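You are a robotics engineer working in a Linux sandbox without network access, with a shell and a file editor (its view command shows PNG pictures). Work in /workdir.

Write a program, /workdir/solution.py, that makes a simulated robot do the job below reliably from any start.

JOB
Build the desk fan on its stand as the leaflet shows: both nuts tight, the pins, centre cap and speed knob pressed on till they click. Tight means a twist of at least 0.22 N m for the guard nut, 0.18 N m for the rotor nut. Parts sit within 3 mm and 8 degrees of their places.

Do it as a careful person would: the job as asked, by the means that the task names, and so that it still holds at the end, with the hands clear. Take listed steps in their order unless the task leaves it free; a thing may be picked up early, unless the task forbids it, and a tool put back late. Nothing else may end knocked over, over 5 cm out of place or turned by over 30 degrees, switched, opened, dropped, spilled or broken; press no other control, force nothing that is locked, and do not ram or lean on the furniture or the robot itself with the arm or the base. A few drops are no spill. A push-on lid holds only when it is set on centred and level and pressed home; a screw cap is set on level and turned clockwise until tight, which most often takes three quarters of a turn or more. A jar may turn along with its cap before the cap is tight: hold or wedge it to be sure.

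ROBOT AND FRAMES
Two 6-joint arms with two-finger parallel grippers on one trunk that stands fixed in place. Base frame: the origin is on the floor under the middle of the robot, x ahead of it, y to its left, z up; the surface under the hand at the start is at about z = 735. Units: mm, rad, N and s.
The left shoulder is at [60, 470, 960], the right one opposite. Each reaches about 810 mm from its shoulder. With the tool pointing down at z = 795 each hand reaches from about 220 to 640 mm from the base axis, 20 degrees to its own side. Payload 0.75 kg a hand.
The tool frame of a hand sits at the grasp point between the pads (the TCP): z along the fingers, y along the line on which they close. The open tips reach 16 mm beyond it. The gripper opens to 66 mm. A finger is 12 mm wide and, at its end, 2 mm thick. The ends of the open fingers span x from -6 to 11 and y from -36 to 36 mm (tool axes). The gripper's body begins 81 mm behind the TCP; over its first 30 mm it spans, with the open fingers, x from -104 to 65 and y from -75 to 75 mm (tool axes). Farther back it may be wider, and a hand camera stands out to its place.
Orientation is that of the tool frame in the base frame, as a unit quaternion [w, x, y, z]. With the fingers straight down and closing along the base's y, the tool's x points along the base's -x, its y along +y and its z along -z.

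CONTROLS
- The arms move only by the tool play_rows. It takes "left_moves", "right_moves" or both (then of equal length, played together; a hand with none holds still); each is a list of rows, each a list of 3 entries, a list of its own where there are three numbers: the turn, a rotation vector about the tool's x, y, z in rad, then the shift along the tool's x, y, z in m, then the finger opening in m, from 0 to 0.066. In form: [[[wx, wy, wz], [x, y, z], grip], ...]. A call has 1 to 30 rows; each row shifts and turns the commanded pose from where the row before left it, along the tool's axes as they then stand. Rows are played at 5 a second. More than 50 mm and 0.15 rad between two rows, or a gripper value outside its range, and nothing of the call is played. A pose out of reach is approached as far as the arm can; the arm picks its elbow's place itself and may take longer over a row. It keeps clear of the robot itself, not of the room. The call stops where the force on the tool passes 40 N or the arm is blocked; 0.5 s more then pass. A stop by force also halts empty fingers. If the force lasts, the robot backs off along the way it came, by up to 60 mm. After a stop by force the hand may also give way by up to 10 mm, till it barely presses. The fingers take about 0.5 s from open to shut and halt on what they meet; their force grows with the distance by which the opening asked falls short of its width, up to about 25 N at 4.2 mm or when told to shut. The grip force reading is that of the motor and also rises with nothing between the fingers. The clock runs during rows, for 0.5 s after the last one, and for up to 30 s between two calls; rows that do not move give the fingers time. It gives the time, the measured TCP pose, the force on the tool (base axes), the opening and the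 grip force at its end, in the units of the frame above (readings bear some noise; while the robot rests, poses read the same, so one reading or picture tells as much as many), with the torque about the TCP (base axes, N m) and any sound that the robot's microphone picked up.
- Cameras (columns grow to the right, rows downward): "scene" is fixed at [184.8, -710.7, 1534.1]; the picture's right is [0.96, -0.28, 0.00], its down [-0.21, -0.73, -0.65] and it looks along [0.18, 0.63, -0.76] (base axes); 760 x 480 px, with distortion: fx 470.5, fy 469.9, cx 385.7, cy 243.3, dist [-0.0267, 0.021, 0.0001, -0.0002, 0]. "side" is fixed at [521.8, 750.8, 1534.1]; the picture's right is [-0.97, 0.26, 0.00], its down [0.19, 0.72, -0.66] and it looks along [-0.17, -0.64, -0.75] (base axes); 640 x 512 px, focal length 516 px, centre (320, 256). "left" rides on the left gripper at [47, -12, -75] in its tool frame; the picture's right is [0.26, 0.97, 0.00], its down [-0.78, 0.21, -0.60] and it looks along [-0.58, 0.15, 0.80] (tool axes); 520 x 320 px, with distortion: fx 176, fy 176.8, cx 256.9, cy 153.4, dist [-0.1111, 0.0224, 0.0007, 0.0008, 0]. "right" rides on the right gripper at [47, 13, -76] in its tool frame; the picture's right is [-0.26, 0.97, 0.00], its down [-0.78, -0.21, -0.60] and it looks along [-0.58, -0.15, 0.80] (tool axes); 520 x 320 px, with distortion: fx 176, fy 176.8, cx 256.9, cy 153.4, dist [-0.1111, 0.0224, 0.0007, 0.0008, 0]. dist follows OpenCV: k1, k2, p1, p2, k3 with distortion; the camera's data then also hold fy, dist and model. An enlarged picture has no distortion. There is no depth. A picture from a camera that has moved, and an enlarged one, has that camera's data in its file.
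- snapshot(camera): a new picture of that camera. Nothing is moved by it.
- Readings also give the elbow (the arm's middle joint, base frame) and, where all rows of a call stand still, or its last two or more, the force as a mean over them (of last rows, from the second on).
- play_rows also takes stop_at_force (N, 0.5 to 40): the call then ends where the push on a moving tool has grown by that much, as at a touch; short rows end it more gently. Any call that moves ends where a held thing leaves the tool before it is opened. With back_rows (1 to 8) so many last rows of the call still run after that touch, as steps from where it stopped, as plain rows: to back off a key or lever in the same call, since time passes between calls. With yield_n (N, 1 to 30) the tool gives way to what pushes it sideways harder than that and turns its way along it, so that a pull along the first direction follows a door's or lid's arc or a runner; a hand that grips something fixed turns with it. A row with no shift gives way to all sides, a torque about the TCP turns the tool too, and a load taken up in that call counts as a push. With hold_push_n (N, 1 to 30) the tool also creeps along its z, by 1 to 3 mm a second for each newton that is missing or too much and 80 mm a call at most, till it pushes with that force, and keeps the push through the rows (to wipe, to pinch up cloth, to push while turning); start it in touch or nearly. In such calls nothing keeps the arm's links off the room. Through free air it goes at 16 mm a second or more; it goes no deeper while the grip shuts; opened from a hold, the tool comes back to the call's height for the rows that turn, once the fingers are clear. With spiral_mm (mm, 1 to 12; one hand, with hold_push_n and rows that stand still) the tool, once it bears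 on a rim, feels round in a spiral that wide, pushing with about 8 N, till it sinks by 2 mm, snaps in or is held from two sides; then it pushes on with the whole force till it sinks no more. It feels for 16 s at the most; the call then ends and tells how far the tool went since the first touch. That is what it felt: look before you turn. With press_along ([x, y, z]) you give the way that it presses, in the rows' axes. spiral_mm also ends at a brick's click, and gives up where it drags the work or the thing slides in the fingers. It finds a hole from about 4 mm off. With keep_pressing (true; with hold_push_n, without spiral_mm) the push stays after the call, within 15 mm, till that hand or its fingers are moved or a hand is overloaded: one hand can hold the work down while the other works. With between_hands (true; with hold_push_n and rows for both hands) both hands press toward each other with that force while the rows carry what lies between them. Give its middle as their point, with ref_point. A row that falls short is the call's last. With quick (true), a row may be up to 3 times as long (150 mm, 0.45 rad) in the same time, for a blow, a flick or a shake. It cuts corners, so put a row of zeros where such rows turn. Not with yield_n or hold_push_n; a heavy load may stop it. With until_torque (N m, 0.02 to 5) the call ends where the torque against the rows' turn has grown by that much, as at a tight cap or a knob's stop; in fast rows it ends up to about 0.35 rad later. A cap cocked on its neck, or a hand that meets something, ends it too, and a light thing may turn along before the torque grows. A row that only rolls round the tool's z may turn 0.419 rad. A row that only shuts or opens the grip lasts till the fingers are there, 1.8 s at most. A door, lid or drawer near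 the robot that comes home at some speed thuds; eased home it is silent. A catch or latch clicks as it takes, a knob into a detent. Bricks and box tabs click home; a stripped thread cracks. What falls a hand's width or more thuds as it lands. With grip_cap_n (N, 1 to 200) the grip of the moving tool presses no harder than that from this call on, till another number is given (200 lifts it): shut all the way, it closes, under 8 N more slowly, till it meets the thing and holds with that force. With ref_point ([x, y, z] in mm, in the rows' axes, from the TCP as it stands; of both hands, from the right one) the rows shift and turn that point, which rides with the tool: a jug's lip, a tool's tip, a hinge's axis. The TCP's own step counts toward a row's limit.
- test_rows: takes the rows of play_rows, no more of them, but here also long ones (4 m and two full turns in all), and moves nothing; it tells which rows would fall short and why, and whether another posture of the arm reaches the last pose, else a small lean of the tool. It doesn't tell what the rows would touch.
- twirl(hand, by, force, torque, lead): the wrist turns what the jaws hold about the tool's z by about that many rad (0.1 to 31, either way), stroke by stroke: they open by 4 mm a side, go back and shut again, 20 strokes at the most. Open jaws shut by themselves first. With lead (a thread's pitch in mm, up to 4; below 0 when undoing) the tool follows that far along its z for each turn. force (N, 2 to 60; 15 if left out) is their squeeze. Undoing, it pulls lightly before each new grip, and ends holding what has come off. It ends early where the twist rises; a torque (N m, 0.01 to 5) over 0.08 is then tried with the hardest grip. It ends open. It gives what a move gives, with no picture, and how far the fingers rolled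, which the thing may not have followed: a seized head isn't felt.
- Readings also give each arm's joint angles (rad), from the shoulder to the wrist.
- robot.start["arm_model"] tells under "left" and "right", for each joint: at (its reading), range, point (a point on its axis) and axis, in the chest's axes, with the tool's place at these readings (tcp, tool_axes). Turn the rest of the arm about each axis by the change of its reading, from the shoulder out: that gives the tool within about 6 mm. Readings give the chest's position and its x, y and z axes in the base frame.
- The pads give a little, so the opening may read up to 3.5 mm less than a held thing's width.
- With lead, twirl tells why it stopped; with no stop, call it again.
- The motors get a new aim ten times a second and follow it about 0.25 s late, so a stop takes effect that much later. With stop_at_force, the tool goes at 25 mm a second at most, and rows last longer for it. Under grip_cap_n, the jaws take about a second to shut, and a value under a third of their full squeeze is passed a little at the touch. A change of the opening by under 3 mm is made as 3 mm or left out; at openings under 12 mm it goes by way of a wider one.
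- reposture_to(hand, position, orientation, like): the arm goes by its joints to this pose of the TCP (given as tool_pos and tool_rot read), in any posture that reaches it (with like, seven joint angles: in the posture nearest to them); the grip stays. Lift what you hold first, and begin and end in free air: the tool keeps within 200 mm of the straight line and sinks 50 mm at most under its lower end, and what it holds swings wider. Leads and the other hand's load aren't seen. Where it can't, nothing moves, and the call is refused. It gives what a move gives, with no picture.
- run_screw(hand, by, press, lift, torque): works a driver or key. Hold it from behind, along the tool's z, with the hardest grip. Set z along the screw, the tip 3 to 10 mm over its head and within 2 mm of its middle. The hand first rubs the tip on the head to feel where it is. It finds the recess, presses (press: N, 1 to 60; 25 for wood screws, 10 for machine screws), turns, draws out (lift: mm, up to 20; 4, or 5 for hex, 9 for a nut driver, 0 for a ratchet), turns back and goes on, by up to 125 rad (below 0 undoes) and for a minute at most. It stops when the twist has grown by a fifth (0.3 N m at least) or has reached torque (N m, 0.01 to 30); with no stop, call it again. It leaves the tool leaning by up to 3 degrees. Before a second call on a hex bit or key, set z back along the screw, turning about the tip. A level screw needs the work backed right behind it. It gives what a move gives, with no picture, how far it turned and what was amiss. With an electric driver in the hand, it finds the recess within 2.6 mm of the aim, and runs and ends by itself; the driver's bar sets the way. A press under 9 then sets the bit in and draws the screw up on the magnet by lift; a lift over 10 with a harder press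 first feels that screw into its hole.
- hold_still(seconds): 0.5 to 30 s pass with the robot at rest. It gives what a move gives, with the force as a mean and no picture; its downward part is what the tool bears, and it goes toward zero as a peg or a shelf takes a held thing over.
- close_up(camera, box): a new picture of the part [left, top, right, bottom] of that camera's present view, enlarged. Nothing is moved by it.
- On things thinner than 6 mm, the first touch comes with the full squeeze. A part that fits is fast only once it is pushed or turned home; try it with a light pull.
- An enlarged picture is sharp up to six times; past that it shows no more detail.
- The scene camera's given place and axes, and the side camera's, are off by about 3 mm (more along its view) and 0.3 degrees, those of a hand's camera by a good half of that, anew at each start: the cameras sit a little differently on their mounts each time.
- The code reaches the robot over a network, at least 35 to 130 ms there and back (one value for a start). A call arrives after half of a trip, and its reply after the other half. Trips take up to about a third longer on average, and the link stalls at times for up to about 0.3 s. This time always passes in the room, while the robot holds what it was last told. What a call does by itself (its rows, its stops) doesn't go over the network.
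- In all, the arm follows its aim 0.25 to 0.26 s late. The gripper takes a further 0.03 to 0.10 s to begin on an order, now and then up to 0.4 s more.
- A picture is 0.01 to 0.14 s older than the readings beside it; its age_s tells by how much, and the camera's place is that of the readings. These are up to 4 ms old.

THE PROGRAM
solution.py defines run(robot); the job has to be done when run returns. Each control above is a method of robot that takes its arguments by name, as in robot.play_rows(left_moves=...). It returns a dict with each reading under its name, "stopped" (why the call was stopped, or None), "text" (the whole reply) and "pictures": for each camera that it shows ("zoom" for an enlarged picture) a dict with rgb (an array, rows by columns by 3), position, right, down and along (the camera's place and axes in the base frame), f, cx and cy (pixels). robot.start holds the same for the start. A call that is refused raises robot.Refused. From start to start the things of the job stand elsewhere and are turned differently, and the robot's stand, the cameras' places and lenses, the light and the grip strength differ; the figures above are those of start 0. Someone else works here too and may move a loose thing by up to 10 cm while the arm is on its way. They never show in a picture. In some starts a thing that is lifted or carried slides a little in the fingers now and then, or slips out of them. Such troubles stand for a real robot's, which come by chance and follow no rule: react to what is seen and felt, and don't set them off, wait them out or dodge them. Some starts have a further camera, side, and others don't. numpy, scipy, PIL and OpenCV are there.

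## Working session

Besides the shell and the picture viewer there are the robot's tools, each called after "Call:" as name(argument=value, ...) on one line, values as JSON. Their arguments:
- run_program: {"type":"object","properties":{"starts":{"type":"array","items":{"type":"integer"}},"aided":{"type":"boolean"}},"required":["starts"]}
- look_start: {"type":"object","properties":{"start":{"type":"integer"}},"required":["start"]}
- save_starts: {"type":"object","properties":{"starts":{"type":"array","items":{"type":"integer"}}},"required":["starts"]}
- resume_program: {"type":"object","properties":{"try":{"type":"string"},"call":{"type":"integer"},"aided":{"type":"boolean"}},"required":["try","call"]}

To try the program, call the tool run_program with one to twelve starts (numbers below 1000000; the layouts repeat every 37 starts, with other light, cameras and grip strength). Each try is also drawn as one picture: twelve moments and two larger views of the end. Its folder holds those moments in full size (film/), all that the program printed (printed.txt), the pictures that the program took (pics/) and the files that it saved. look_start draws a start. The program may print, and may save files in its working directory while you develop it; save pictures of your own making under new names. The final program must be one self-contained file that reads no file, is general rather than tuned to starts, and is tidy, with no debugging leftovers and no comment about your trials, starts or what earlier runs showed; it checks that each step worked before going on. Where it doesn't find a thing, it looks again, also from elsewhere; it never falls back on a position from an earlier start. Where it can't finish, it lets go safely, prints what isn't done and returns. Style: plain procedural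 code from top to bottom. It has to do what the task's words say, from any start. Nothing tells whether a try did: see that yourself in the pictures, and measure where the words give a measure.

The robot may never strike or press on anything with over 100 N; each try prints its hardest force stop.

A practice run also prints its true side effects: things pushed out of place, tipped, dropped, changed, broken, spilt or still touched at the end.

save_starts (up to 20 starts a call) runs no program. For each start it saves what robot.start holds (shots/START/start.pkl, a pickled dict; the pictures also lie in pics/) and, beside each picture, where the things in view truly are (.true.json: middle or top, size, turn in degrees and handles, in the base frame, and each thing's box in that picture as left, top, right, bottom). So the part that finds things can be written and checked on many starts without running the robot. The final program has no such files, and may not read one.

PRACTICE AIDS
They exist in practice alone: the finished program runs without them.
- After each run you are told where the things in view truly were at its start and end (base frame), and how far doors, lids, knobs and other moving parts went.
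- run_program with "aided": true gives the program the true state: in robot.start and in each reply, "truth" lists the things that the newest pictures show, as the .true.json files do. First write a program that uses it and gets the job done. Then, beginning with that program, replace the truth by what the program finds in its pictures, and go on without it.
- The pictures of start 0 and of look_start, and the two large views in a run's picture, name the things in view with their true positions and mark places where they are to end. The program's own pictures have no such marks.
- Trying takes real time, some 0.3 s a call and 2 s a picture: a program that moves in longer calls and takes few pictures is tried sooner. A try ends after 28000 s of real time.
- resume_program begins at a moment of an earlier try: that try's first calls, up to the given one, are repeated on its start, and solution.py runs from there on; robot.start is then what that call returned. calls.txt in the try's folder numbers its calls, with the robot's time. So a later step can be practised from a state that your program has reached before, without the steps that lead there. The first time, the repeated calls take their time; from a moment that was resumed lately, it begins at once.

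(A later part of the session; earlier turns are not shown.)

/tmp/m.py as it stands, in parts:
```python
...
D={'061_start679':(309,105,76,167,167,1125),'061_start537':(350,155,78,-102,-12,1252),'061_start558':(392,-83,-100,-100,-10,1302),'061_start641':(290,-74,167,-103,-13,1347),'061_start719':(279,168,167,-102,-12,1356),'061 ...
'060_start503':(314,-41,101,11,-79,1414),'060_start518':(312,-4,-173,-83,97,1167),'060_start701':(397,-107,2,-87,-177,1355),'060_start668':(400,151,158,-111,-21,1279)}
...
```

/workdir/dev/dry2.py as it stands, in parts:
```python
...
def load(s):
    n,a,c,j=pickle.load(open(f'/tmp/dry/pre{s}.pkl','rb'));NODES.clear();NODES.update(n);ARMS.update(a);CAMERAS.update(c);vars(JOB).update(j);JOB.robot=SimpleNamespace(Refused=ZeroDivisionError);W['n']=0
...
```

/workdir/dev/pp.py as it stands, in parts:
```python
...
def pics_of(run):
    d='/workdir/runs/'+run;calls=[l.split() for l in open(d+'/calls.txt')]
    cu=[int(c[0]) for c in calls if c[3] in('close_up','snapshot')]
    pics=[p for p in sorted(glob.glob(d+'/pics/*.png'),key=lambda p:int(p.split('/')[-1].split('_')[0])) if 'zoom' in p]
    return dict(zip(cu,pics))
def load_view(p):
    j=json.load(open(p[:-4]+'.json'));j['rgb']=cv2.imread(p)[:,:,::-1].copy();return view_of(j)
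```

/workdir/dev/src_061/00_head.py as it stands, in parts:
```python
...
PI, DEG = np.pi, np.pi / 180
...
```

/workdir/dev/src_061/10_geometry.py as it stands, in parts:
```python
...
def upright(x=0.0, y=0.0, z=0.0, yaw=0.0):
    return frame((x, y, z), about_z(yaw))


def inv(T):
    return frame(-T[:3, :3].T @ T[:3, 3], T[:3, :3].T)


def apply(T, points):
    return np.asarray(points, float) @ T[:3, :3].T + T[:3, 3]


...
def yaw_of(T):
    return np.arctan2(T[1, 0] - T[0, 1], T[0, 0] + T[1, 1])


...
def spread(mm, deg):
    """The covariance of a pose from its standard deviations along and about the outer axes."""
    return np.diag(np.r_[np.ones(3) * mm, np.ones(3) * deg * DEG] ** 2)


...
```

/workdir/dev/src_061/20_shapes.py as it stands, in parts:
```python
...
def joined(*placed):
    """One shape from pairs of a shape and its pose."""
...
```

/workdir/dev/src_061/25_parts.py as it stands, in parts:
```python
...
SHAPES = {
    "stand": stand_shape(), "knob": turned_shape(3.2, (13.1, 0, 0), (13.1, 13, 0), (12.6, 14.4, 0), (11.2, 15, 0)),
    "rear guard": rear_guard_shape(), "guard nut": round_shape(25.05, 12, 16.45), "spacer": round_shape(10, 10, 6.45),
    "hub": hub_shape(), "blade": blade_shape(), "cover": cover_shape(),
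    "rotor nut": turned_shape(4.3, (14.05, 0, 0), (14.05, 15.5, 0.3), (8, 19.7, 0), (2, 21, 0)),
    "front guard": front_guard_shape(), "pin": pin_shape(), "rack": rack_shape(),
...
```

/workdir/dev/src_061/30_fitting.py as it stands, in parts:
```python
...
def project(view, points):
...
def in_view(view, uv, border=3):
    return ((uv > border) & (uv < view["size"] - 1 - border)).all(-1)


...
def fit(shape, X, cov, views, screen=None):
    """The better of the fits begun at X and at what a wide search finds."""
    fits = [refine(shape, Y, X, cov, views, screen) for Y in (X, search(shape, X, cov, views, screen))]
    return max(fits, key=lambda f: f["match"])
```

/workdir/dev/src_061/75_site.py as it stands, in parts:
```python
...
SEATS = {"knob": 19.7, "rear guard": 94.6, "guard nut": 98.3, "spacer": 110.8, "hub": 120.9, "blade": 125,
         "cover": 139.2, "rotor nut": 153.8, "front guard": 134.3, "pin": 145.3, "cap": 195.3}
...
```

```bash
cd /workdir && cat dev/exp/base.py; cat dev/exp/e32.py; cat dev/exp/e31.py; sed -n 20,46p dev/src/25_parts.py; grep -n "def pin_shape" -A12 dev/src/25_parts.py; grep -n '"pin"' dev/src/25_parts.py; cat dev/src/50_motion.py
```

```text
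import gzip, pickle, traceback, os, time
np.set_printoptions(precision=2,suppress=True,linewidth=200)
DEV=SimpleNamespace(n=0,log=open('log.txt','w'),data=[],t=0.0,calls=0,hand=None,real=time.time())
def say(*a):
    print('%6.1f c%d'%(DEV.t,DEV.calls),*a,file=DEV.log,flush=True)
def drawn(view, items, screen=None, text=None):
    im=view['rgb'][:,:,::-1].astype(np.float32);im=np.ascontiguousarray(np.clip(im*np.clip(110/im.mean(),1,2.5),0,255).astype(np.uint8))
    for k,(shape,X) in enumerate(items):
        m=sample(shape,X,view,screen,5.0,900)
        if not len(m['w']): continue
        uv,n,J=imaged(m,X,view);off,cl=nearest_edges(view,uv,n,2.5)
        for p,ok in zip(uv,(cl>0.5)&(abs(off)<1.3)):
            cv2.circle(im,tuple(int(v) for v in np.round(p*16)),12,(0,255,0) if ok else (0,0,255),-1,cv2.LINE_AA,4)
    if text: cv2.putText(im,text,(3,14),0,0.5,(0,255,255),1)
    return im
def seen(name,view,shape,found,screen,good,X):
    DEV.n+=1;g=gap(X,found['pose'])
    txt='%03d %s %s m%.2f n%d s%.0f %s'%(DEV.n,view['camera'],name,found['match'],found['count'],found['surprise'],'' if good else 'BAD')
    say('  see',txt,g[:3].round(1),(g[3:]/DEG).round(1))
    cv2.imwrite('v%03d.jpg'%DEV.n,drawn(view,[(shape,found['pose'])],screen,txt),[1,85])
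    if view['camera'] in HANDS: DEV.data.append(dict(n=DEV.n,name=name,cam=view['camera'],q=ARMS[view['camera']]['q'].copy(),rel=inv(view['pose'])@found['pose'],R=view['pose'][:3,:3],info=found['info'],good=good,parent=NODES[name]['parent'],match=found['match']))
def photo(camera,p,size=30,text=''):
    v=zoom(camera,np.array([p],float),size)
    if v is not None:
        DEV.n+=1;cv2.imwrite('v%03d.jpg'%DEV.n,drawn(v,[],None,'%03d %s'%(DEV.n,text)),[1,85]);say('  photo',DEV.n,camera,text)
class Spy:
    def __init__(s,r): s.r=r;s.start=r.start;s.Refused=r.Refused
    def __getattr__(s,k):
        def f(**kw):
            r=getattr(s.r,k)(**kw);DEV.calls+=1
            if 'time' in r:
                DEV.t=r['time']
                extra=[l for l in r['text'].split('\n') if not l.startswith(('stop','time:','left_','right_','chest','left joints allow','right joints allow'))]
                if extra or r.get('stopped'): say('  <',k,r.get('stopped'),extra)
            return r
        return f
KIND={'fan stand':'stand','brass spacer':'spacer','rotor hub':'hub','fan blade':'blade','hub cover':'cover','guard pin':'pin'}
def true_pose(t):
    k=KIND.get(t['name'],t['name']);X=upright(*t['centre'][:2],735,t['yaw']*DEG)
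    if k=='stand': X=X@upright(0,35)
    if k=='blade': X=X@upright(-29,0)
    if k=='pin': X=X@frame((0,0,6.45),rot((0,PI/2,0)))
    return k,X
def from_truth(truth):
    n={}
    for t in truth:
        k,X=true_pose(t);n[k]=n.get(k,0)+1
        add_node(k+(' %d'%n[k] if k in('blade','pin') else ''),None,X,spread((2,2,0.1),(0.05,0.05,0.01 if k in ROUND and k!='pin' else 3)),kind=k)
job_run=run
def main(robot): job_run(robot)
def run(robot):
    try: main(Spy(robot))
    except Exception: print(traceback.format_exc().strip().split("\n")[-1][:150]);say(traceback.format_exc())
    say('end; real',round(time.time()-DEV.real))
    pickle.dump((DEV.data,NODES,JOB.cov,ARMS,CAMERAS and {k:{a:b for a,b in v.items() if a in('pose','f','dist','centre','size')} for k,v in CAMERAS.items()}),open('state.pkl','wb'))
def checkpoint(tag):
    cams={k:{a:b for a,b in v.items() if a in('pose','f','dist','centre','size')} for k,v in CAMERAS.items()}
    job={k:v for k,v in vars(JOB).items() if k!='robot'}
    with gzip.open('ck_%s.pkl.gz'%tag.replace(' ','_'),'wb') as f: pickle.dump((NODES,ARMS,cams,job,DEV.calls,DEV.t),f)
    say('CHECKPOINT',tag,'real',round(time.time()-DEV.real))
def restore(robot,path):
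    n,a,c,job,DEV.calls,DEV.t=pickle.load(gzip.open(path));NODES.update(n);ARMS.update(a);CAMERAS.update(c);vars(JOB).update(job);JOB.robot=robot
def azimuth(hand,p): return np.arctan2(*(np.array(p)-SHOULDER[hand])[1::-1])
def state(h,tag=''):
    a=ARMS[h];say(tag,'tip',apply(where(h),TIP).round(1),'w',a['width'],'F',a['force'],'pre',gap(tool_at(h,a['q']),tool_at(h,a['aim']-SAG))[:3].round(1))
def rel(name,other='stand'):
    g=inv(where(other))@where(name);return '%s rel %s %s'%(name,g[:3,3],(rotvec(g)/DEG).round(1))
real_follow=follow
DROPPED=set();RNG=SimpleNamespace(r=None)
def follow(hand,path,opening=None,rest=0):
    name=held_by(hand)
    if name in GUARDS and name not in DROPPED and JOB.brought and norm((true_tool(hand,path[-1])-where(hand))[:2,3])>100:
        DROPPED.add(name)
        full=[ARMS[hand]['q']]+list(path);k=int(np.argmax([norm((true_tool(hand,a)-true_tool(hand,b))[:2,3]) for a,b in zip(full,full[1:])]))
        f=RNG.r.uniform(0.15,0.75)
        real_follow(hand,full[1:k+1]+[full[k]+f*(full[k+1]-full[k])],opening,rest)
        say('FORCED DROP',round(f,2),rel(name))
        set_fingers(hand,ARMS[hand]['width']+10,4);set_fingers(hand,0,4)
        photo('scene',where(name)[:3,3]*(1,1,0)+(0,0,760),220,'dropped')
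        raise Trouble('forced drop')
    return real_follow(hand,path,opening,rest)
def main(robot):
    RNG.r=np.random.default_rng(int(abs(robot.start['left_tool_pos'][1])*10))
    STEPS[:]=['stand','knob','rear guard','guard nut','front guard']
    job_run(robot)
real_check=check_seat
LOST=set()
def check_seat(hand,name):
    if name in ('pin 1','cap') and name not in LOST and not JOB.clicks:
        LOST.add(name); del NODES[name]; raise Trouble('made to lose it')
    return real_check(hand,name)
def main(robot):
    restore(robot,'/workdir/runs/054_start109/ck_rotor_nut.pkl.gz')
    take_readings(robot.start)
    for h in HANDS: ARMS[h]['aim']=ARMS[h]['q']+(0 if h=='right' else SAG)
    del NODES['front guard']
    free_hands()
    for name in STEPS[STEPS.index('front guard'):]:
        say('=====',name);attempt(carry_out,name);checkpoint(name)
    free_hands();print('built')
    return joined((stand, np.eye(4)), (repeated(vent, 18, 10 * DEG), np.eye(4)), (repeated(post, 2), np.eye(4)))


def guard_shape(centre, wire, lug_foot, lug_top):
    """The centre piece with 24 wires, each bent once, and four lugs."""
    spoke, lug = new_shape(), new_shape()
    for a, b in zip(wire, wire[1:]):
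        add_tube(spoke, (a[0], 0, a[1]), (b[0], 0, b[1]), 1.06, weight=0.3)
    add_block(lug, rectangle(91, 109.55, -8.1, 8.1, lug_foot), (0, 0, lug_top - lug_foot - 1), (0, 0, 0))
    foot, top = (rectangle(91, 109.55, -8.1, 8.1, z) for z in (lug_foot, lug_top))
    add_edges(lug, np.r_[foot[:3], top[:3], foot[1:3]], np.r_[foot[1:], top[1:], top[1:3]], 3)
    for half, z in ((3.8, lug_top), (2.82, lug_top - 1)):
        add_loop(lug, rectangle(100 - half, 100 + half, -half, half, z), 2)
    return joined((centre, np.eye(4)), (repeated(spoke, 24, 7.5 * DEG), np.eye(4)),
                  (repeated(lug, 4, PI / 4), np.eye(4)))


def rear_guard_shape():
    shape = new_shape()
    add_disc(shape, 30.5, 44.5, 91.05, 86.9)
    add_tube(shape, (0, 0, 0), (0, 0, 3.5), 36.05, bore=23)
    add_loop(shape, circle(36.05, 3.5))
    add_loop(shape, rectangle(-18.5, 18.5, -18.5, 18.5, 3.5), 3)
    return guard_shape(shape, ((36, 2.55), (77.8, 9.55), (88.4, 30.5)), 36.5, 44.5)


def front_guard_shape():
103:def pin_shape():
104-    """The origin is under the head and the shank points down."""
105-    shape = round_shape(6.45, 11.6)
106-    add_disc(shape, -11, 0, 2.15, rims=(0, 0))
107-    add_tube(shape, (0, 0, -13.5), (0, 0, -11), 0.95, 2.15)
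108-    add_loop(shape, circle(0.95, -13.5, 12))
109-    return shape
110-
111-
112-def rack_shape():
113-    shape = new_shape()
114-    add_block(shape, rectangle(-68, 68, -17.9, 17.9, 0), (0, 0, 18.5), (1e-3, 0, 0.5))
115-    shape["body"] = shape["edges"][:, :3]
126:    "front guard": front_guard_shape(), "pin": pin_shape(), "rack": rack_shape(),
128:ROUND = ("knob", "guard nut", "spacer", "cover", "rotor nut", "pin", "cap")
129:CLICKING = ("knob", "pin", "cap")
133:          "pin": ((0, 0, -1),),
# ---------------------------------------------------------------- moving an arm

# the joints that a small correction may move together
JOINT_SETS = ([0, 1, 2, 3, 4, 5], [0, 2, 3, 4, 5], [0, 1, 3, 4, 5], [0, 3, 4, 5], [0, 2, 5], [2, 4], [0, 5])


def joints_to(hand, T, slack=0.0):
    """What the joints will read when the tool truly stands at T; NaN where they pass their limits by over slack."""
    q = joints_for(hand, T @ inv(NODES[hand]["pose"])) - NODES[hand + " arm"]["pose"]
    return np.where(((q > LOWEST - slack) & (q < HIGHEST + slack)).all(-1, keepdims=True), q, np.nan)


def true_tool(hand, q):
    return tool_at(hand, q + NODES[hand + " arm"]["pose"]) @ NODES[hand]["pose"]


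def between(A, B, step=10.0):
    """Poses on the straight way from A to B, without A."""
    way = gap(A, B)
    n = int(np.ceil(max(norm(way[:3]) / step, norm(way[3:]) * 250 / step, 1e-6)))
    return [nudged(A, way * k / n) for k in range(1, n + 1)]


def send(hand, aims, opening=None, **options):
    """Plays joint aims, split into rows that are short enough."""
    arm, rows = ARMS[hand], []
    arm["opening"] = arm["opening"] if opening is None else opening
    for aim in aims:
        for n in itertools.count(1):
            poses = [tool_at(hand, arm["aim"] + (aim - arm["aim"]) * k / n) for k in range(n + 1)]
            piece = [row_between(A, B, arm["opening"]) for A, B in zip(poses, poses[1:])]
            if all(norm(turn) < 0.145 and norm(shift) < 0.045 for turn, shift, _ in piece):
                break
        rows, arm["aim"] = rows + piece, aim
    for k in range(0, len(rows), 30):
        reply = JOB.robot.play_rows(**{hand + "_moves": rows[k:k + 30]}, **options)
        take_readings(reply)
        if reply["stopped"]:
            arm["aim"] = arm["q"]
            break
    return reply


def rebase(hand, known=False):
    """In free air the aim lies within the joints' play, on a side that may be known; all beyond is drift."""
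    arm, play = ARMS[hand], play_at(ARMS[hand]["q"])
    arm["side"] = np.where(known, arm["side"], np.clip((arm["aim"] - arm["q"] - SAG) / play, -1, 1))
    arm["aim"] = arm["q"] + SAG + arm["side"] * play


def lead(hand, path, opening=None, rest=0):
    """Leads the joints along a path of readings, with aims that are ahead of it by their play."""
    arm, aims = ARMS[hand], []
    for last, q in zip([arm["q"]] + path, path):
        arm["side"] = arm["side"] + np.clip(abs(q - last) / 0.002, 0, 1) * (np.sign(q - last) - arm["side"])
        aims.append(q + SAG + arm["side"] * play_at(q))
    return send(hand, aims + aims[-1:] * rest, opening)


def follow(hand, path, opening=None, rest=0):
    """Moves through free air."""
    arm, start = ARMS[hand], ARMS[hand]["q"]
    reply = lead(hand, path, opening, rest)
    if reply["stopped"]:
        raise Trouble(f"the {hand} arm was stopped: {reply['stopped']}")
    if len(path) == 1:
        arm["side"] = np.sign(arm["q"] - start)
    unlikely = np.maximum(play_at(arm["q"]) - arm["side"] * (arm["aim"] - arm["q"] - SAG), 0)
    rebase(hand, abs(arm["q"] - start) > 0.0015 + 0.25 * unlikely)
    if "out of reach" in reply["text"] and norm(gap(tool_at(hand, arm["q"]), tool_at(hand, path[-1]))[:3]) > 5:
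        raise Trouble(f"the {hand} arm fell short")


def path_through(hand, poses):
    path = joints_to(hand, np.array(poses), 0.06)
    if np.isnan(path).any():
        raise Trouble(f"out of the {hand} arm's reach")
    return list(path)


def slide_to(hand, T, step=15.0, opening=None, rest=0):
    return follow(hand, path_through(hand, between(where(hand), T, step)), opening, rest)


def push_to(hand, T, step=3.0):
    """Like slide_to, but the tool may be held back on its way."""
    lead(hand, path_through(hand, between(where(hand), T, step)), rest=1)


def bear(hand, force, point=TIP, sideways=(0, 0)):
    """Makes the soft joints press this point of the tool down, and sideways, with so many N and with nothing else."""
    arm = ARMS[hand]
    J = jacobian(hand, arm["q"], apply(tool_at(hand, arm["q"]), point))[:3]
    twist = np.r_[sideways, -force] @ J / 1000 / STIFFNESS
    arm["side"] = np.clip(2 * twist / play_at(arm["q"]), -1, 1)
    aim = arm["q"] + SAG + arm["side"] * play_at(arm["q"]) + twist
    rows = 1 + int(norm(gap(tool_at(hand, arm["aim"]), tool_at(hand, aim))[:3]) / 6)
    return send(hand, [*np.linspace(arm["aim"], aim, rows + 1)[1:], aim])


def press(hand, point, forces, sink, over=None):
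    """Bears down with one force after the other, till something clicks, or the tool's point has sunk by so many mm
    or slips aside. The point may be kept over a place."""
    start = apply(where(hand), point)
    for force in forces:
        now = apply(where(hand), point)
        astray = (now - (start if over is None else over))[:2]
        if JOB.clicks or start[2] - now[2] >= sink or norm(astray) > 4:
            break
        reply = bear(hand, force, point, -1.2 * astray * (over is not None))
        if reply["stopped"] or "out of reach" in reply["text"]:
            break
        say("bear", force, ARMS[hand]["force"], apply(where(hand), point) - (start if over is None else over))  # dev


def settle(hand, T, within=(0.7, 1.5, 0.8), point=(0, 0, 0)):
    """Corrects the tool until its point is at T within so many mm sideways, mm in height and degrees. Gives up where
    something holds the tool up."""
    arm, heights = ARMS[hand], [0, 0]
    weights = 1 / np.array([within[0]] * 2 + [within[1]] + [within[2] * DEG] * 3)
    for _ in range(6):
        miss = gap(where(hand) @ frame(point), T @ frame(point))
        if norm(miss[:3]) > 20:
            raise Trouble(f"the {hand} hand is far from where it should be")
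        if norm(miss[:2]) < within[0] and abs(miss[2]) < within[1] and norm(miss[3:]) < within[2] * DEG:
            return True
        heights.append(-miss[2])
        if min(heights[-3:]) > within[1] and heights[-1] > 0.7 * heights[-3]:
            break
        miss[2] *= not -within[1] < miss[2] < 0
        J = jacobian(hand, arm["q"], apply(tool_at(hand, arm["q"]), point)) * weights[:, None]
        steps, costs = np.zeros((len(JOINT_SETS), 6)), []
        for step, free in zip(steps, JOINT_SETS):
            step[free] = np.linalg.solve(J[:, free].T @ J[:, free] + np.eye(len(free)) / 0.03 ** 2,
                                         J[:, free].T @ (miss * weights))
            doubt = (0.15 * play_at(arm["q"]) * abs(np.sign(step) - arm["side"]) + 0.0004) * (step != 0)
            costs.append(norm(miss * weights - J @ step) ** 2 + norm(J * doubt) ** 2)
        follow(hand, [arm["q"] + 0.8 * steps[np.argmin(costs)]])
    return False


def set_fingers(hand, opening, wait=2, **options):
    return send(hand, [ARMS[hand]["aim"]] * wait, opening, **options)
```

```bash
cd /workdir && export OMP_NUM_THREADS=1 && sed -n 1165,1300p runs/061_start679/calls.txt | awk '{printf "%s:%s ", $1, substr($4,1,1)}'; dev/Q 061_start679 6 310 220 1131-1136 1176-1215 1225-1241
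```

```text
1165:c 1166:c 1167:c 1168:p 1169:c 1170:c 1171:c 1172:p 1173:p 1174:p 1175:p 1176:p 1177:p 1178:p 1179:c 1180:c 1181:c 1182:p 1183:p 1184:p 1185:p 1186:p 1187:p 1188:p 1189:p 1190:c 1191:c 1192:c 1193:c 1194:c 1195:c 1196:c 1197:c 1198:c 1199:p 1200:p 1201:p 1202:p 1203:p 1204:p 1205:c 1206:c 1207:c 1208:c 1209:c 1210:c 1211:c 1212:c 1213:p 1214:c 1215:p 1216:c 1217:p 1218:p 1219:p 1220:p 1221:p 1222:c 1223:p 1224:c 1225:c 1226:c 1227:c 1228:c 1229:c 1230:c 1231:c 1232:c 1233:c 1234:p 1235:c 1236:c 1237:c 1238:c 1239:c 1240:c 1241:c 1242:c 1243:c 1244:c 1245:p 1246:c 1247:c 1248:c 1249:p 1250:p 1251:p 1252:p 1253:p 1254:c 1255:c 1256:c 1257:p 1258:p 1259:p 1260:p 1261:p 1262:p 1263:p 1264:p 1265:c 1266:c 1267:c 1268:c 1269:c 1270:c 1271:c 1272:c 1273:c 1274:p 1275:c 1276:c 1277:c 1278:p 1279:p 1280:p 1281:p 1282:p 1283:p 1284:p 1285:p 1286:p 1287:p 1288:c 1289:c 1290:c 1291:c 1292:c 1293:c 1294:c 1295:c 1296:c 1297:p 1298:c 1299:c 1300:p 
```

View /workdir/view/a.png

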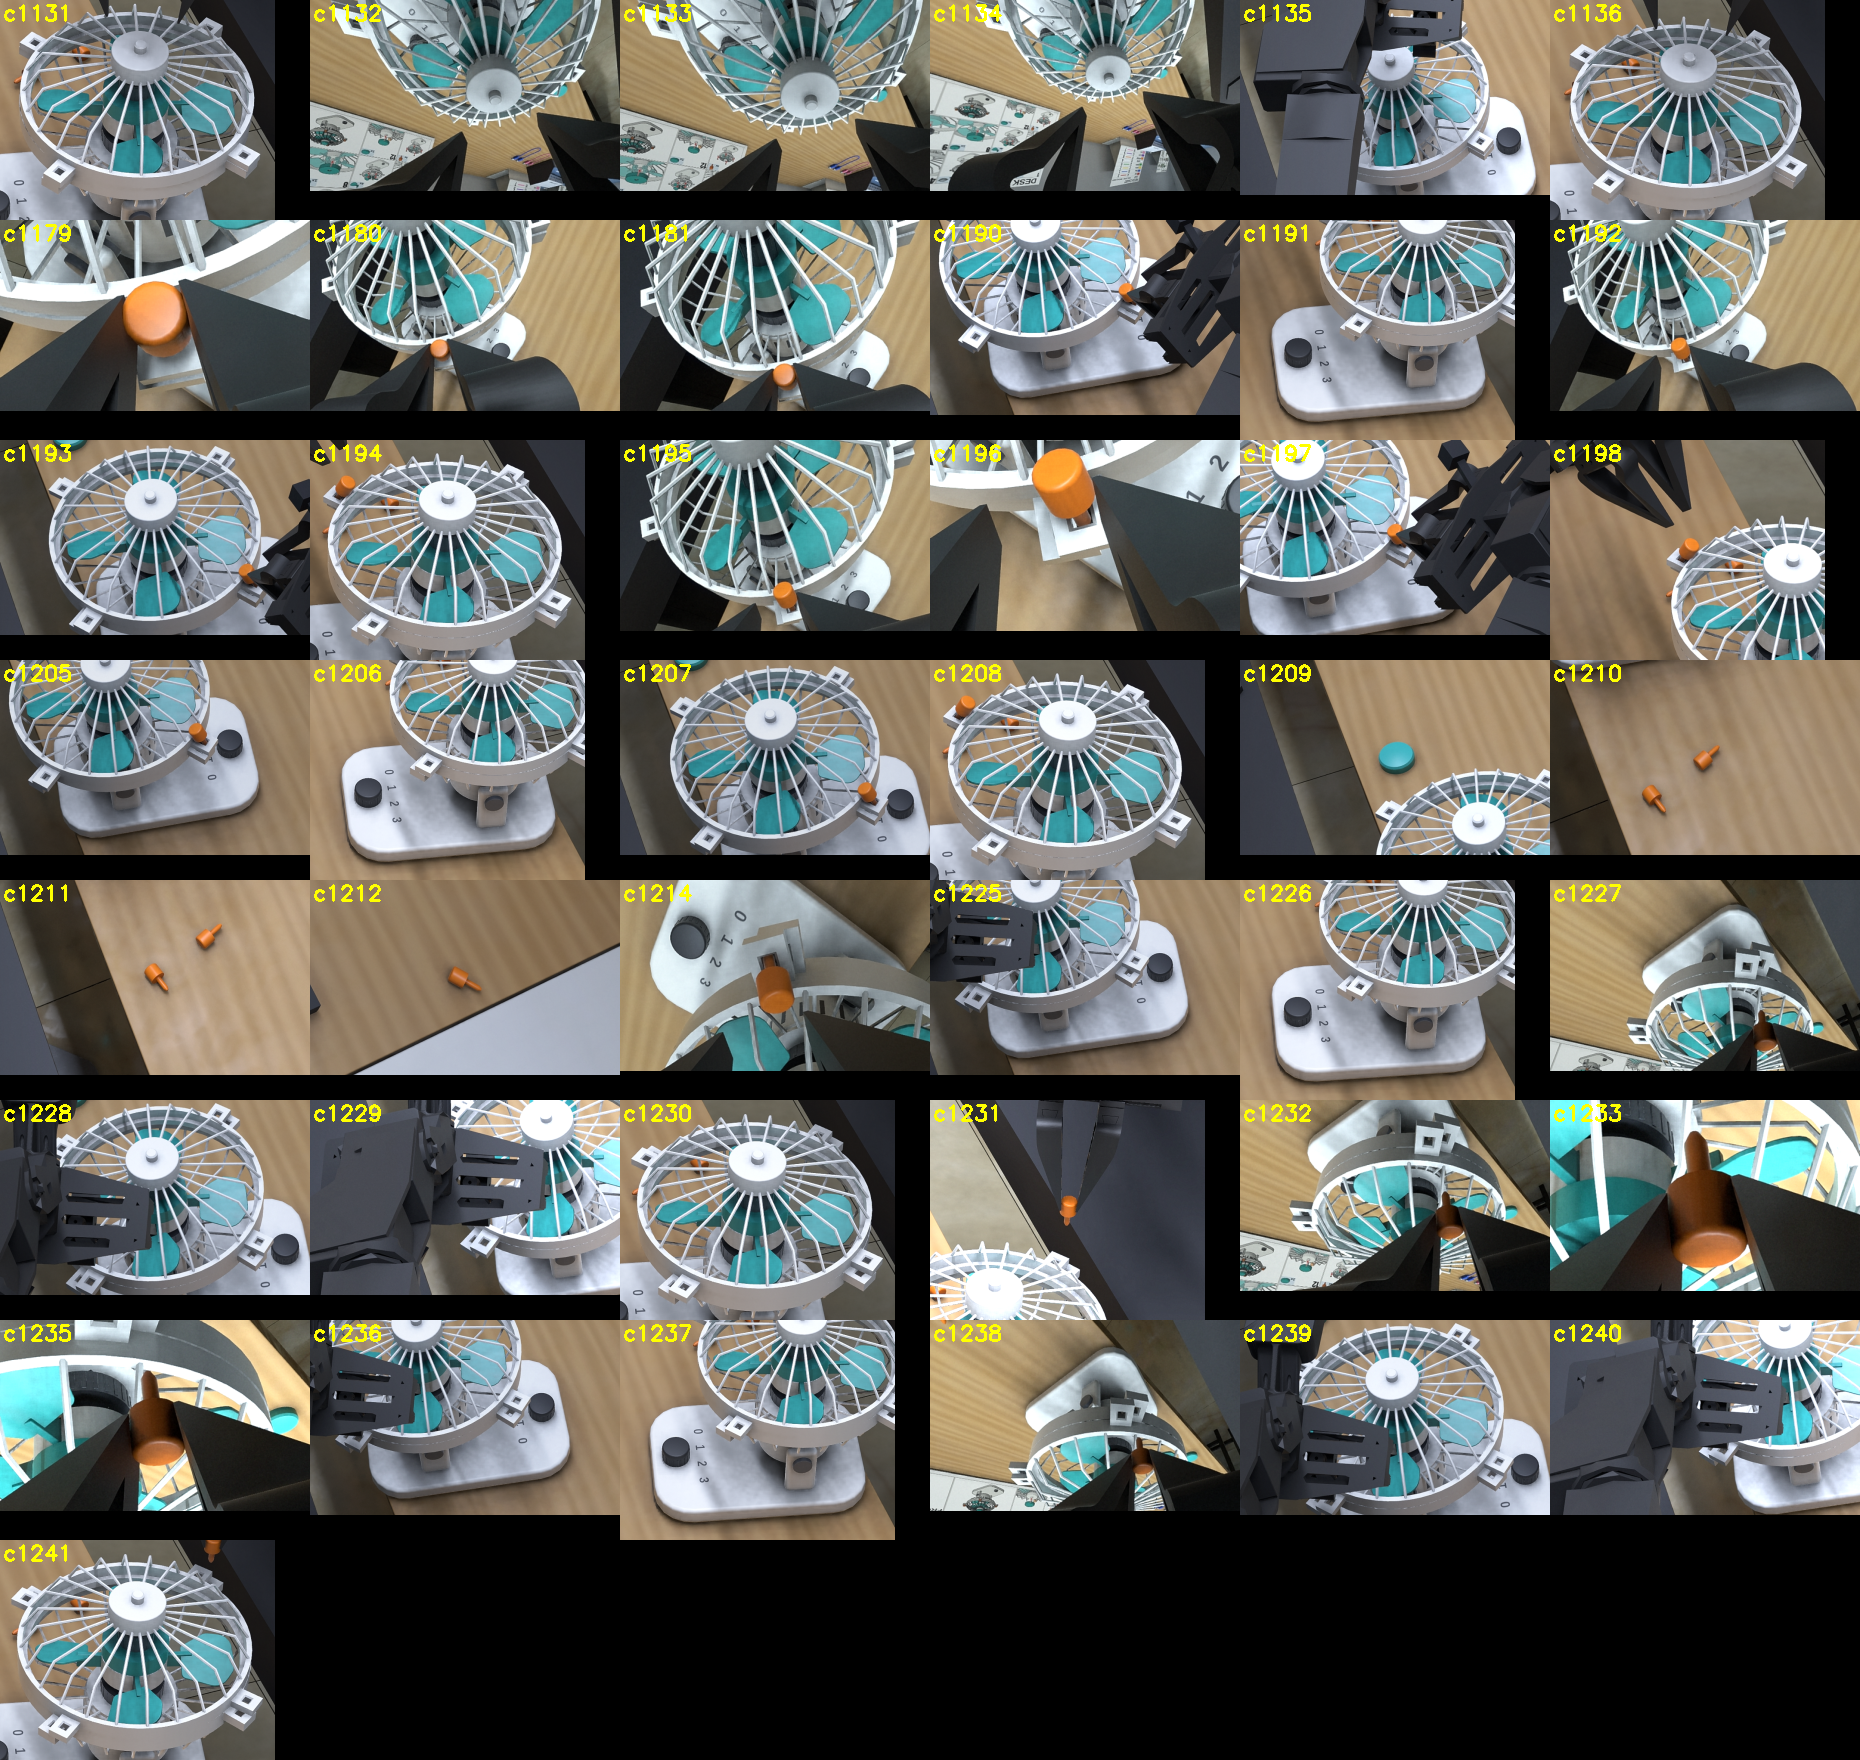

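```bash
cd /workdir && export OMP_NUM_THREADS=1 && grep -n "^GUARDS" dev/src/*.py; grep -n "^def fit(" -A48 dev/src/30_fitting.py; cat > /tmp/n.py <<'EOF'
exec(open('/tmp/m.py').read().split('def test')[0])
import sys
def inside(v,shape,X):
    uv=project(v,apply(X,shape['edges'][:,:3]));return in_view(v,uv).mean()>0.995
def go(run,last=330):
    x,y,ys,yr,yf,c0=D[run];P=pics_of(run);S={};out=[]
    others=lambda S:[(SHAPES[k],S@upright(z=SEATS[k])) for k in ('rear guard','front guard','hub','cover','rotor nut')]
    for c in sorted(P):
        if not c0<=c<c0+last: continue
        pos=json.load(open(P[c][:-4]+'.json'))['position']
        if pos[2]<1250: continue
        key=int(pos[1]>0);v=load_view(P[c]);X=S.get(key,upright(x,y,735,ys*DEG))
        if inside(v,SHAPES['stand'],X):
            f=fit(SHAPES['stand'],X,spread(6 if key not in S else 3,(0.4,0.4,3)),[v],joined(*others(X)))
            if f['match']>0.6: S[key]=f['pose']
        elif key in S and inside(v,SHAPES['front guard'],X@upright(z=SEATS['front guard'])):
            seat=X@upright(z=SEATS['front guard']);scr=joined(*others(X)[:1])
            plain=fit(SHAPES['front guard'],seat,spread(2,0.4),[v],scr)
            best=max((fit(SHAPES['front guard'],seat@upright(yaw=a*DEG),spread(2,(0.4,0.4,2)),[v],scr) for a in (-12,-8,-4,4,8,12)),key=lambda f:f['match'])
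            t=lambda f:yaw_of(inv(seat)@f['pose'])/DEG
            out.append('c%d %.2f(%.1f) %+.2f(%.1f)'%(c,plain['match'],t(plain),best['match']-plain['match'],t(best)))
    print(run[-3:],' | '.join(out),flush=True)
for run in list(D)[int(sys.argv[1])::2]: go(run,170 if '679' in run else 190)
EOF
(python /tmp/n.py 0 > /tmp/n0.txt 2>&1 & python /tmp/n.py 1 > /tmp/n1.txt 2>&1; wait); cat /tmp/n0.txt /tmp/n1.txt
```

```text
dev/src/25_parts.py:130:GUARDS = ("rear guard", "front guard")
171:def fit(shape, X, cov, views, screen=None):
172-    """The better of the fits begun at X and at what a wide search finds."""
173-    fits = [refine(shape, Y, X, cov, views, screen) for Y in (X, search(shape, X, cov, views, screen))]
174-    return max(fits, key=lambda f: f["match"])
175-
176-
679 c1130 0.85(0.9) +0.01(0.9) | c1131 0.87(0.9) -0.00(0.9) | c1136 0.86(0.9) -0.00(0.9) | c1153 0.86(0.8) +0.01(0.8) | c1164 0.87(0.8) -0.00(0.8) | c1194 0.62(0.9) +0.26(3.6) | c1207 0.55(0.9) +0.23(3.6) | c1208 0.64(1.0) +0.25(3.6) | c1228 0.49(0.1) +0.25(4.6) | c1230 0.51(0.6) +0.36(6.2) | c1239 0.48(0.1) +0.22(4.6) | c1241 0.52(0.7) +0.34(6.2) | c1268 0.46(0.7) +0.21(5.0) | c1269 0.52(0.8) +0.34(6.4) | c1291 0.40(-0.4) +0.25(6.4) | c1292 0.48(-0.2) +0.36(6.4)
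558 c1305 0.78(0.1) -0.00(0.1) | c1312 0.76(0.1) +0.01(0.1) | c1327 0.78(0.1) +0.00(0.1) | c1338 0.77(0.1) +0.00(0.1) | c1363 0.81(-0.3) -0.02(-0.2) | c1364 0.84(-0.1) +0.00(-0.1) | c1384 0.38(-0.2) +0.01(-0.2) | c1385 0.84(-0.1) -0.00(-0.1) | c1404 0.67(-0.3) +0.00(-0.3) | c1406 0.83(-0.1) +0.01(-0.1) | c1415 0.71(-0.3) -0.01(-0.3) | c1417 0.84(-0.1) +0.00(-0.1) | c1440 0.72(-0.0) +0.00(-0.0) | c1441 0.82(0.1) -0.00(0.1) | c1461 0.51(0.4) +0.01(0.4) | c1462 0.81(0.2) -0.00(0.3) | c1482 0.75(0.4) +0.01(0.4) | c1484 0.77(0.3) -0.01(0.3)
719 c1489 0.24(0.1) +0.01(12.5) | c1491 0.80(1.0) +0.00(1.0) | c1500 0.25(-0.2) +0.02(2.0) | c1502 0.79(1.0) +0.01(1.0) | c1525 0.25(-0.0) +0.00(0.1) | c1526 0.78(1.0) -0.00(1.0)
797 c1259 0.86(0.5) -0.01(0.5) | c1261 0.53(0.6) -0.00(0.6) | c1262 0.51(0.6) -0.00(0.7) | c1266 0.85(0.5) -0.03(0.5) | c1267 0.52(0.6) +0.01(0.6) | c1282 0.45(0.5) +0.01(0.5) | c1284 0.64(0.6) -0.01(0.6) | c1293 0.39(0.5) +0.01(0.7) | c1295 0.64(0.6) +0.00(0.7) | c1319 0.39(0.5) -0.00(0.5) | c1320 0.65(0.5) -0.01(0.6) | c1339 0.73(0.5) +0.00(0.5) | c1340 0.52(0.6) +0.01(0.5) | c1361 0.83(0.4) -0.00(0.4) | c1363 0.40(0.5) +0.00(0.5) | c1372 0.80(0.4) +0.01(0.4) | c1374 0.44(0.4) +0.00(0.5) | c1398 0.78(0.4) -0.00(0.4) | c1399 0.43(0.5) +0.00(0.5) | c1423 0.65(0.4) +0.01(0.4) | c1424 0.43(0.6) -0.01(0.6) | c1444 0.78(0.4) +0.00(0.4)
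883 c1243 0.90(-0.7) +0.02(-0.7) | c1244 0.91(-0.7) -0.01(-0.7) | c1249 0.90(-0.7) +0.01(-0.7) | c1287 0.42(-0.7) +0.00(-0.7) | c1298 0.52(-0.6) +0.00(-0.7) | c1320 0.49(-0.7) +0.02(-0.7) | c1341 0.62(-0.8) +0.01(-0.9) | c1362 0.89(-0.9) +0.00(-0.9) | c1373 0.90(-0.9) +0.00(-0.9) | c1395 0.87(-0.8) +0.02(-0.8) | c1420 0.88(-0.8) -0.00(-0.9)
503 c1419 0.86(0.2) +0.00(0.2) | c1420 0.86(0.2) +0.00(0.2) | c1425 0.84(0.2) +0.02(0.2) | c1441 0.83(0.2) -0.01(0.3) | c1452 0.85(0.1) -0.02(0.1) | c1479 0.80(0.3) +0.00(0.3) | c1503 0.82(0.1) +0.02(0.1) | c1527 0.79(0.3) +0.01(0.3) | c1538 0.79(0.4) +0.00(0.4) | c1563 0.78(0.3) +0.00(0.3) | c1584 0.75(0.4) +0.00(0.4)
701 c1529 0.75(0.7) +0.00(0.7)
537 c1390 0.82(-0.1) -0.02(-0.1) | c1401 0.83(-0.1) -0.05(-0.1) | c1425 0.83(0.2) +0.00(0.2)
641 c1350 0.82(-0.4) +0.01(-0.4) | c1351 0.83(-0.4) -0.01(-0.4) | c1357 0.81(-0.4) +0.02(-0.4) | c1372 0.86(-0.3) +0.02(-0.3) | c1383 0.86(-0.3) +0.01(-0.3) | c1411 0.88(-0.4) +0.00(-0.4) | c1431 0.85(-0.5) +0.00(-0.5) | c1468 0.84(-0.4) +0.01(-0.4) | c1479 0.85(-0.4) +0.00(-0.4) | c1503 0.80(-0.5) +0.01(-0.5) | c1523 0.80(-0.5) +0.01(-0.5)
758 c1269 0.79(-0.1) +0.00(-0.1) | c1270 0.79(-0.1) +0.00(-0.1) | c1271 0.76(-0.3) +0.00(-0.3) | c1272 0.75(-0.3) +0.01(-0.3) | c1276 0.79(-0.1) -0.00(-0.1) | c1277 0.75(-0.3) +0.01(-0.3) | c1291 0.45(-0.1) +0.00(-0.1) | c1293 0.64(-0.3) -0.00(-0.3) | c1302 0.47(-0.1) +0.01(-0.1) | c1304 0.54(-0.3) +0.01(-0.3) | c1331 0.36(-0.8) +0.09(-2.0) | c1351 0.35(0.2) -0.13(-3.8) | c1352 0.65(0.0) +0.01(0.0) | c1371 0.80(-0.0) -0.00(-0.0) | c1373 0.84(-0.3) +0.00(-0.3) | c1382 0.80(0.1) +0.00(0.1) | c1384 0.84(-0.2) +0.00(-0.2) | c1429 0.80(-0.8) -0.00(-0.8) | c1430 0.82(-1.1) +0.00(-1.1) | c1451 0.73(-0.0) -0.00(-0.0) | c1452 0.78(-0.3) +0.00(-0.2)
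843 
963 c1239 0.80(-0.3) +0.00(-0.4) | c1240 0.80(-0.3) +0.00(-0.3) | c1245 0.79(-0.3) +0.00(-0.3) | c1259 0.74(-0.2) +0.01(-0.2) | c1261 0.79(-0.4) -0.01(-0.4) | c1270 0.77(-0.2) -0.03(-0.2) | c1272 0.79(-0.4) +0.01(-0.4) | c1293 0.75(0.3) -0.00(0.3) | c1294 0.85(0.2) +0.00(0.2) | c1312 0.48(0.5) +0.01(0.5) | c1313 0.84(0.4) +0.00(0.4) | c1331 0.69(0.5) +0.02(0.5) | c1333 0.84(0.4) +0.01(0.4) | c1342 0.70(0.5) -0.00(0.5) | c1344 0.84(0.4) +0.01(0.4) | c1368 0.73(0.2) -0.02(0.2) | c1369 0.80(0.1) +0.01(0.1) | c1388 0.58(-0.1) +0.01(-0.1) | c1389 0.76(-0.2) -0.01(-0.2)
518 c1170 0.89(-0.0) +0.01(-0.0) | c1171 0.90(-0.0) +0.00(-0.0) | c1177 0.91(-0.0) +0.00(-0.0) | c1209 0.90(0.1) +0.01(0.0) | c1211 0.90(0.1) +0.02(0.1) | c1220 0.90(0.1) +0.01(0.1) | c1222 0.86(0.0) +0.01(0.0) | c1248 0.89(0.1) +0.00(0.1) | c1249 0.85(0.1) +0.01(0.1) | c1273 0.87(0.1) +0.00(0.1) | c1274 0.54(0.1) +0.02(0.1) | c1293 0.87(0.1) +0.02(0.1) | c1295 0.61(0.1) -0.03(0.1) | c1304 0.87(0.2) +0.01(0.2) | c1306 0.64(0.1) +0.00(0.1) | c1332 0.87(0.3) +0.00(0.3) | c1333 0.62(0.3) -0.01(0.3) | c1352 0.87(0.4) +0.01(0.4) | c1353 0.32(0.2) +0.01(0.3)
668 
```

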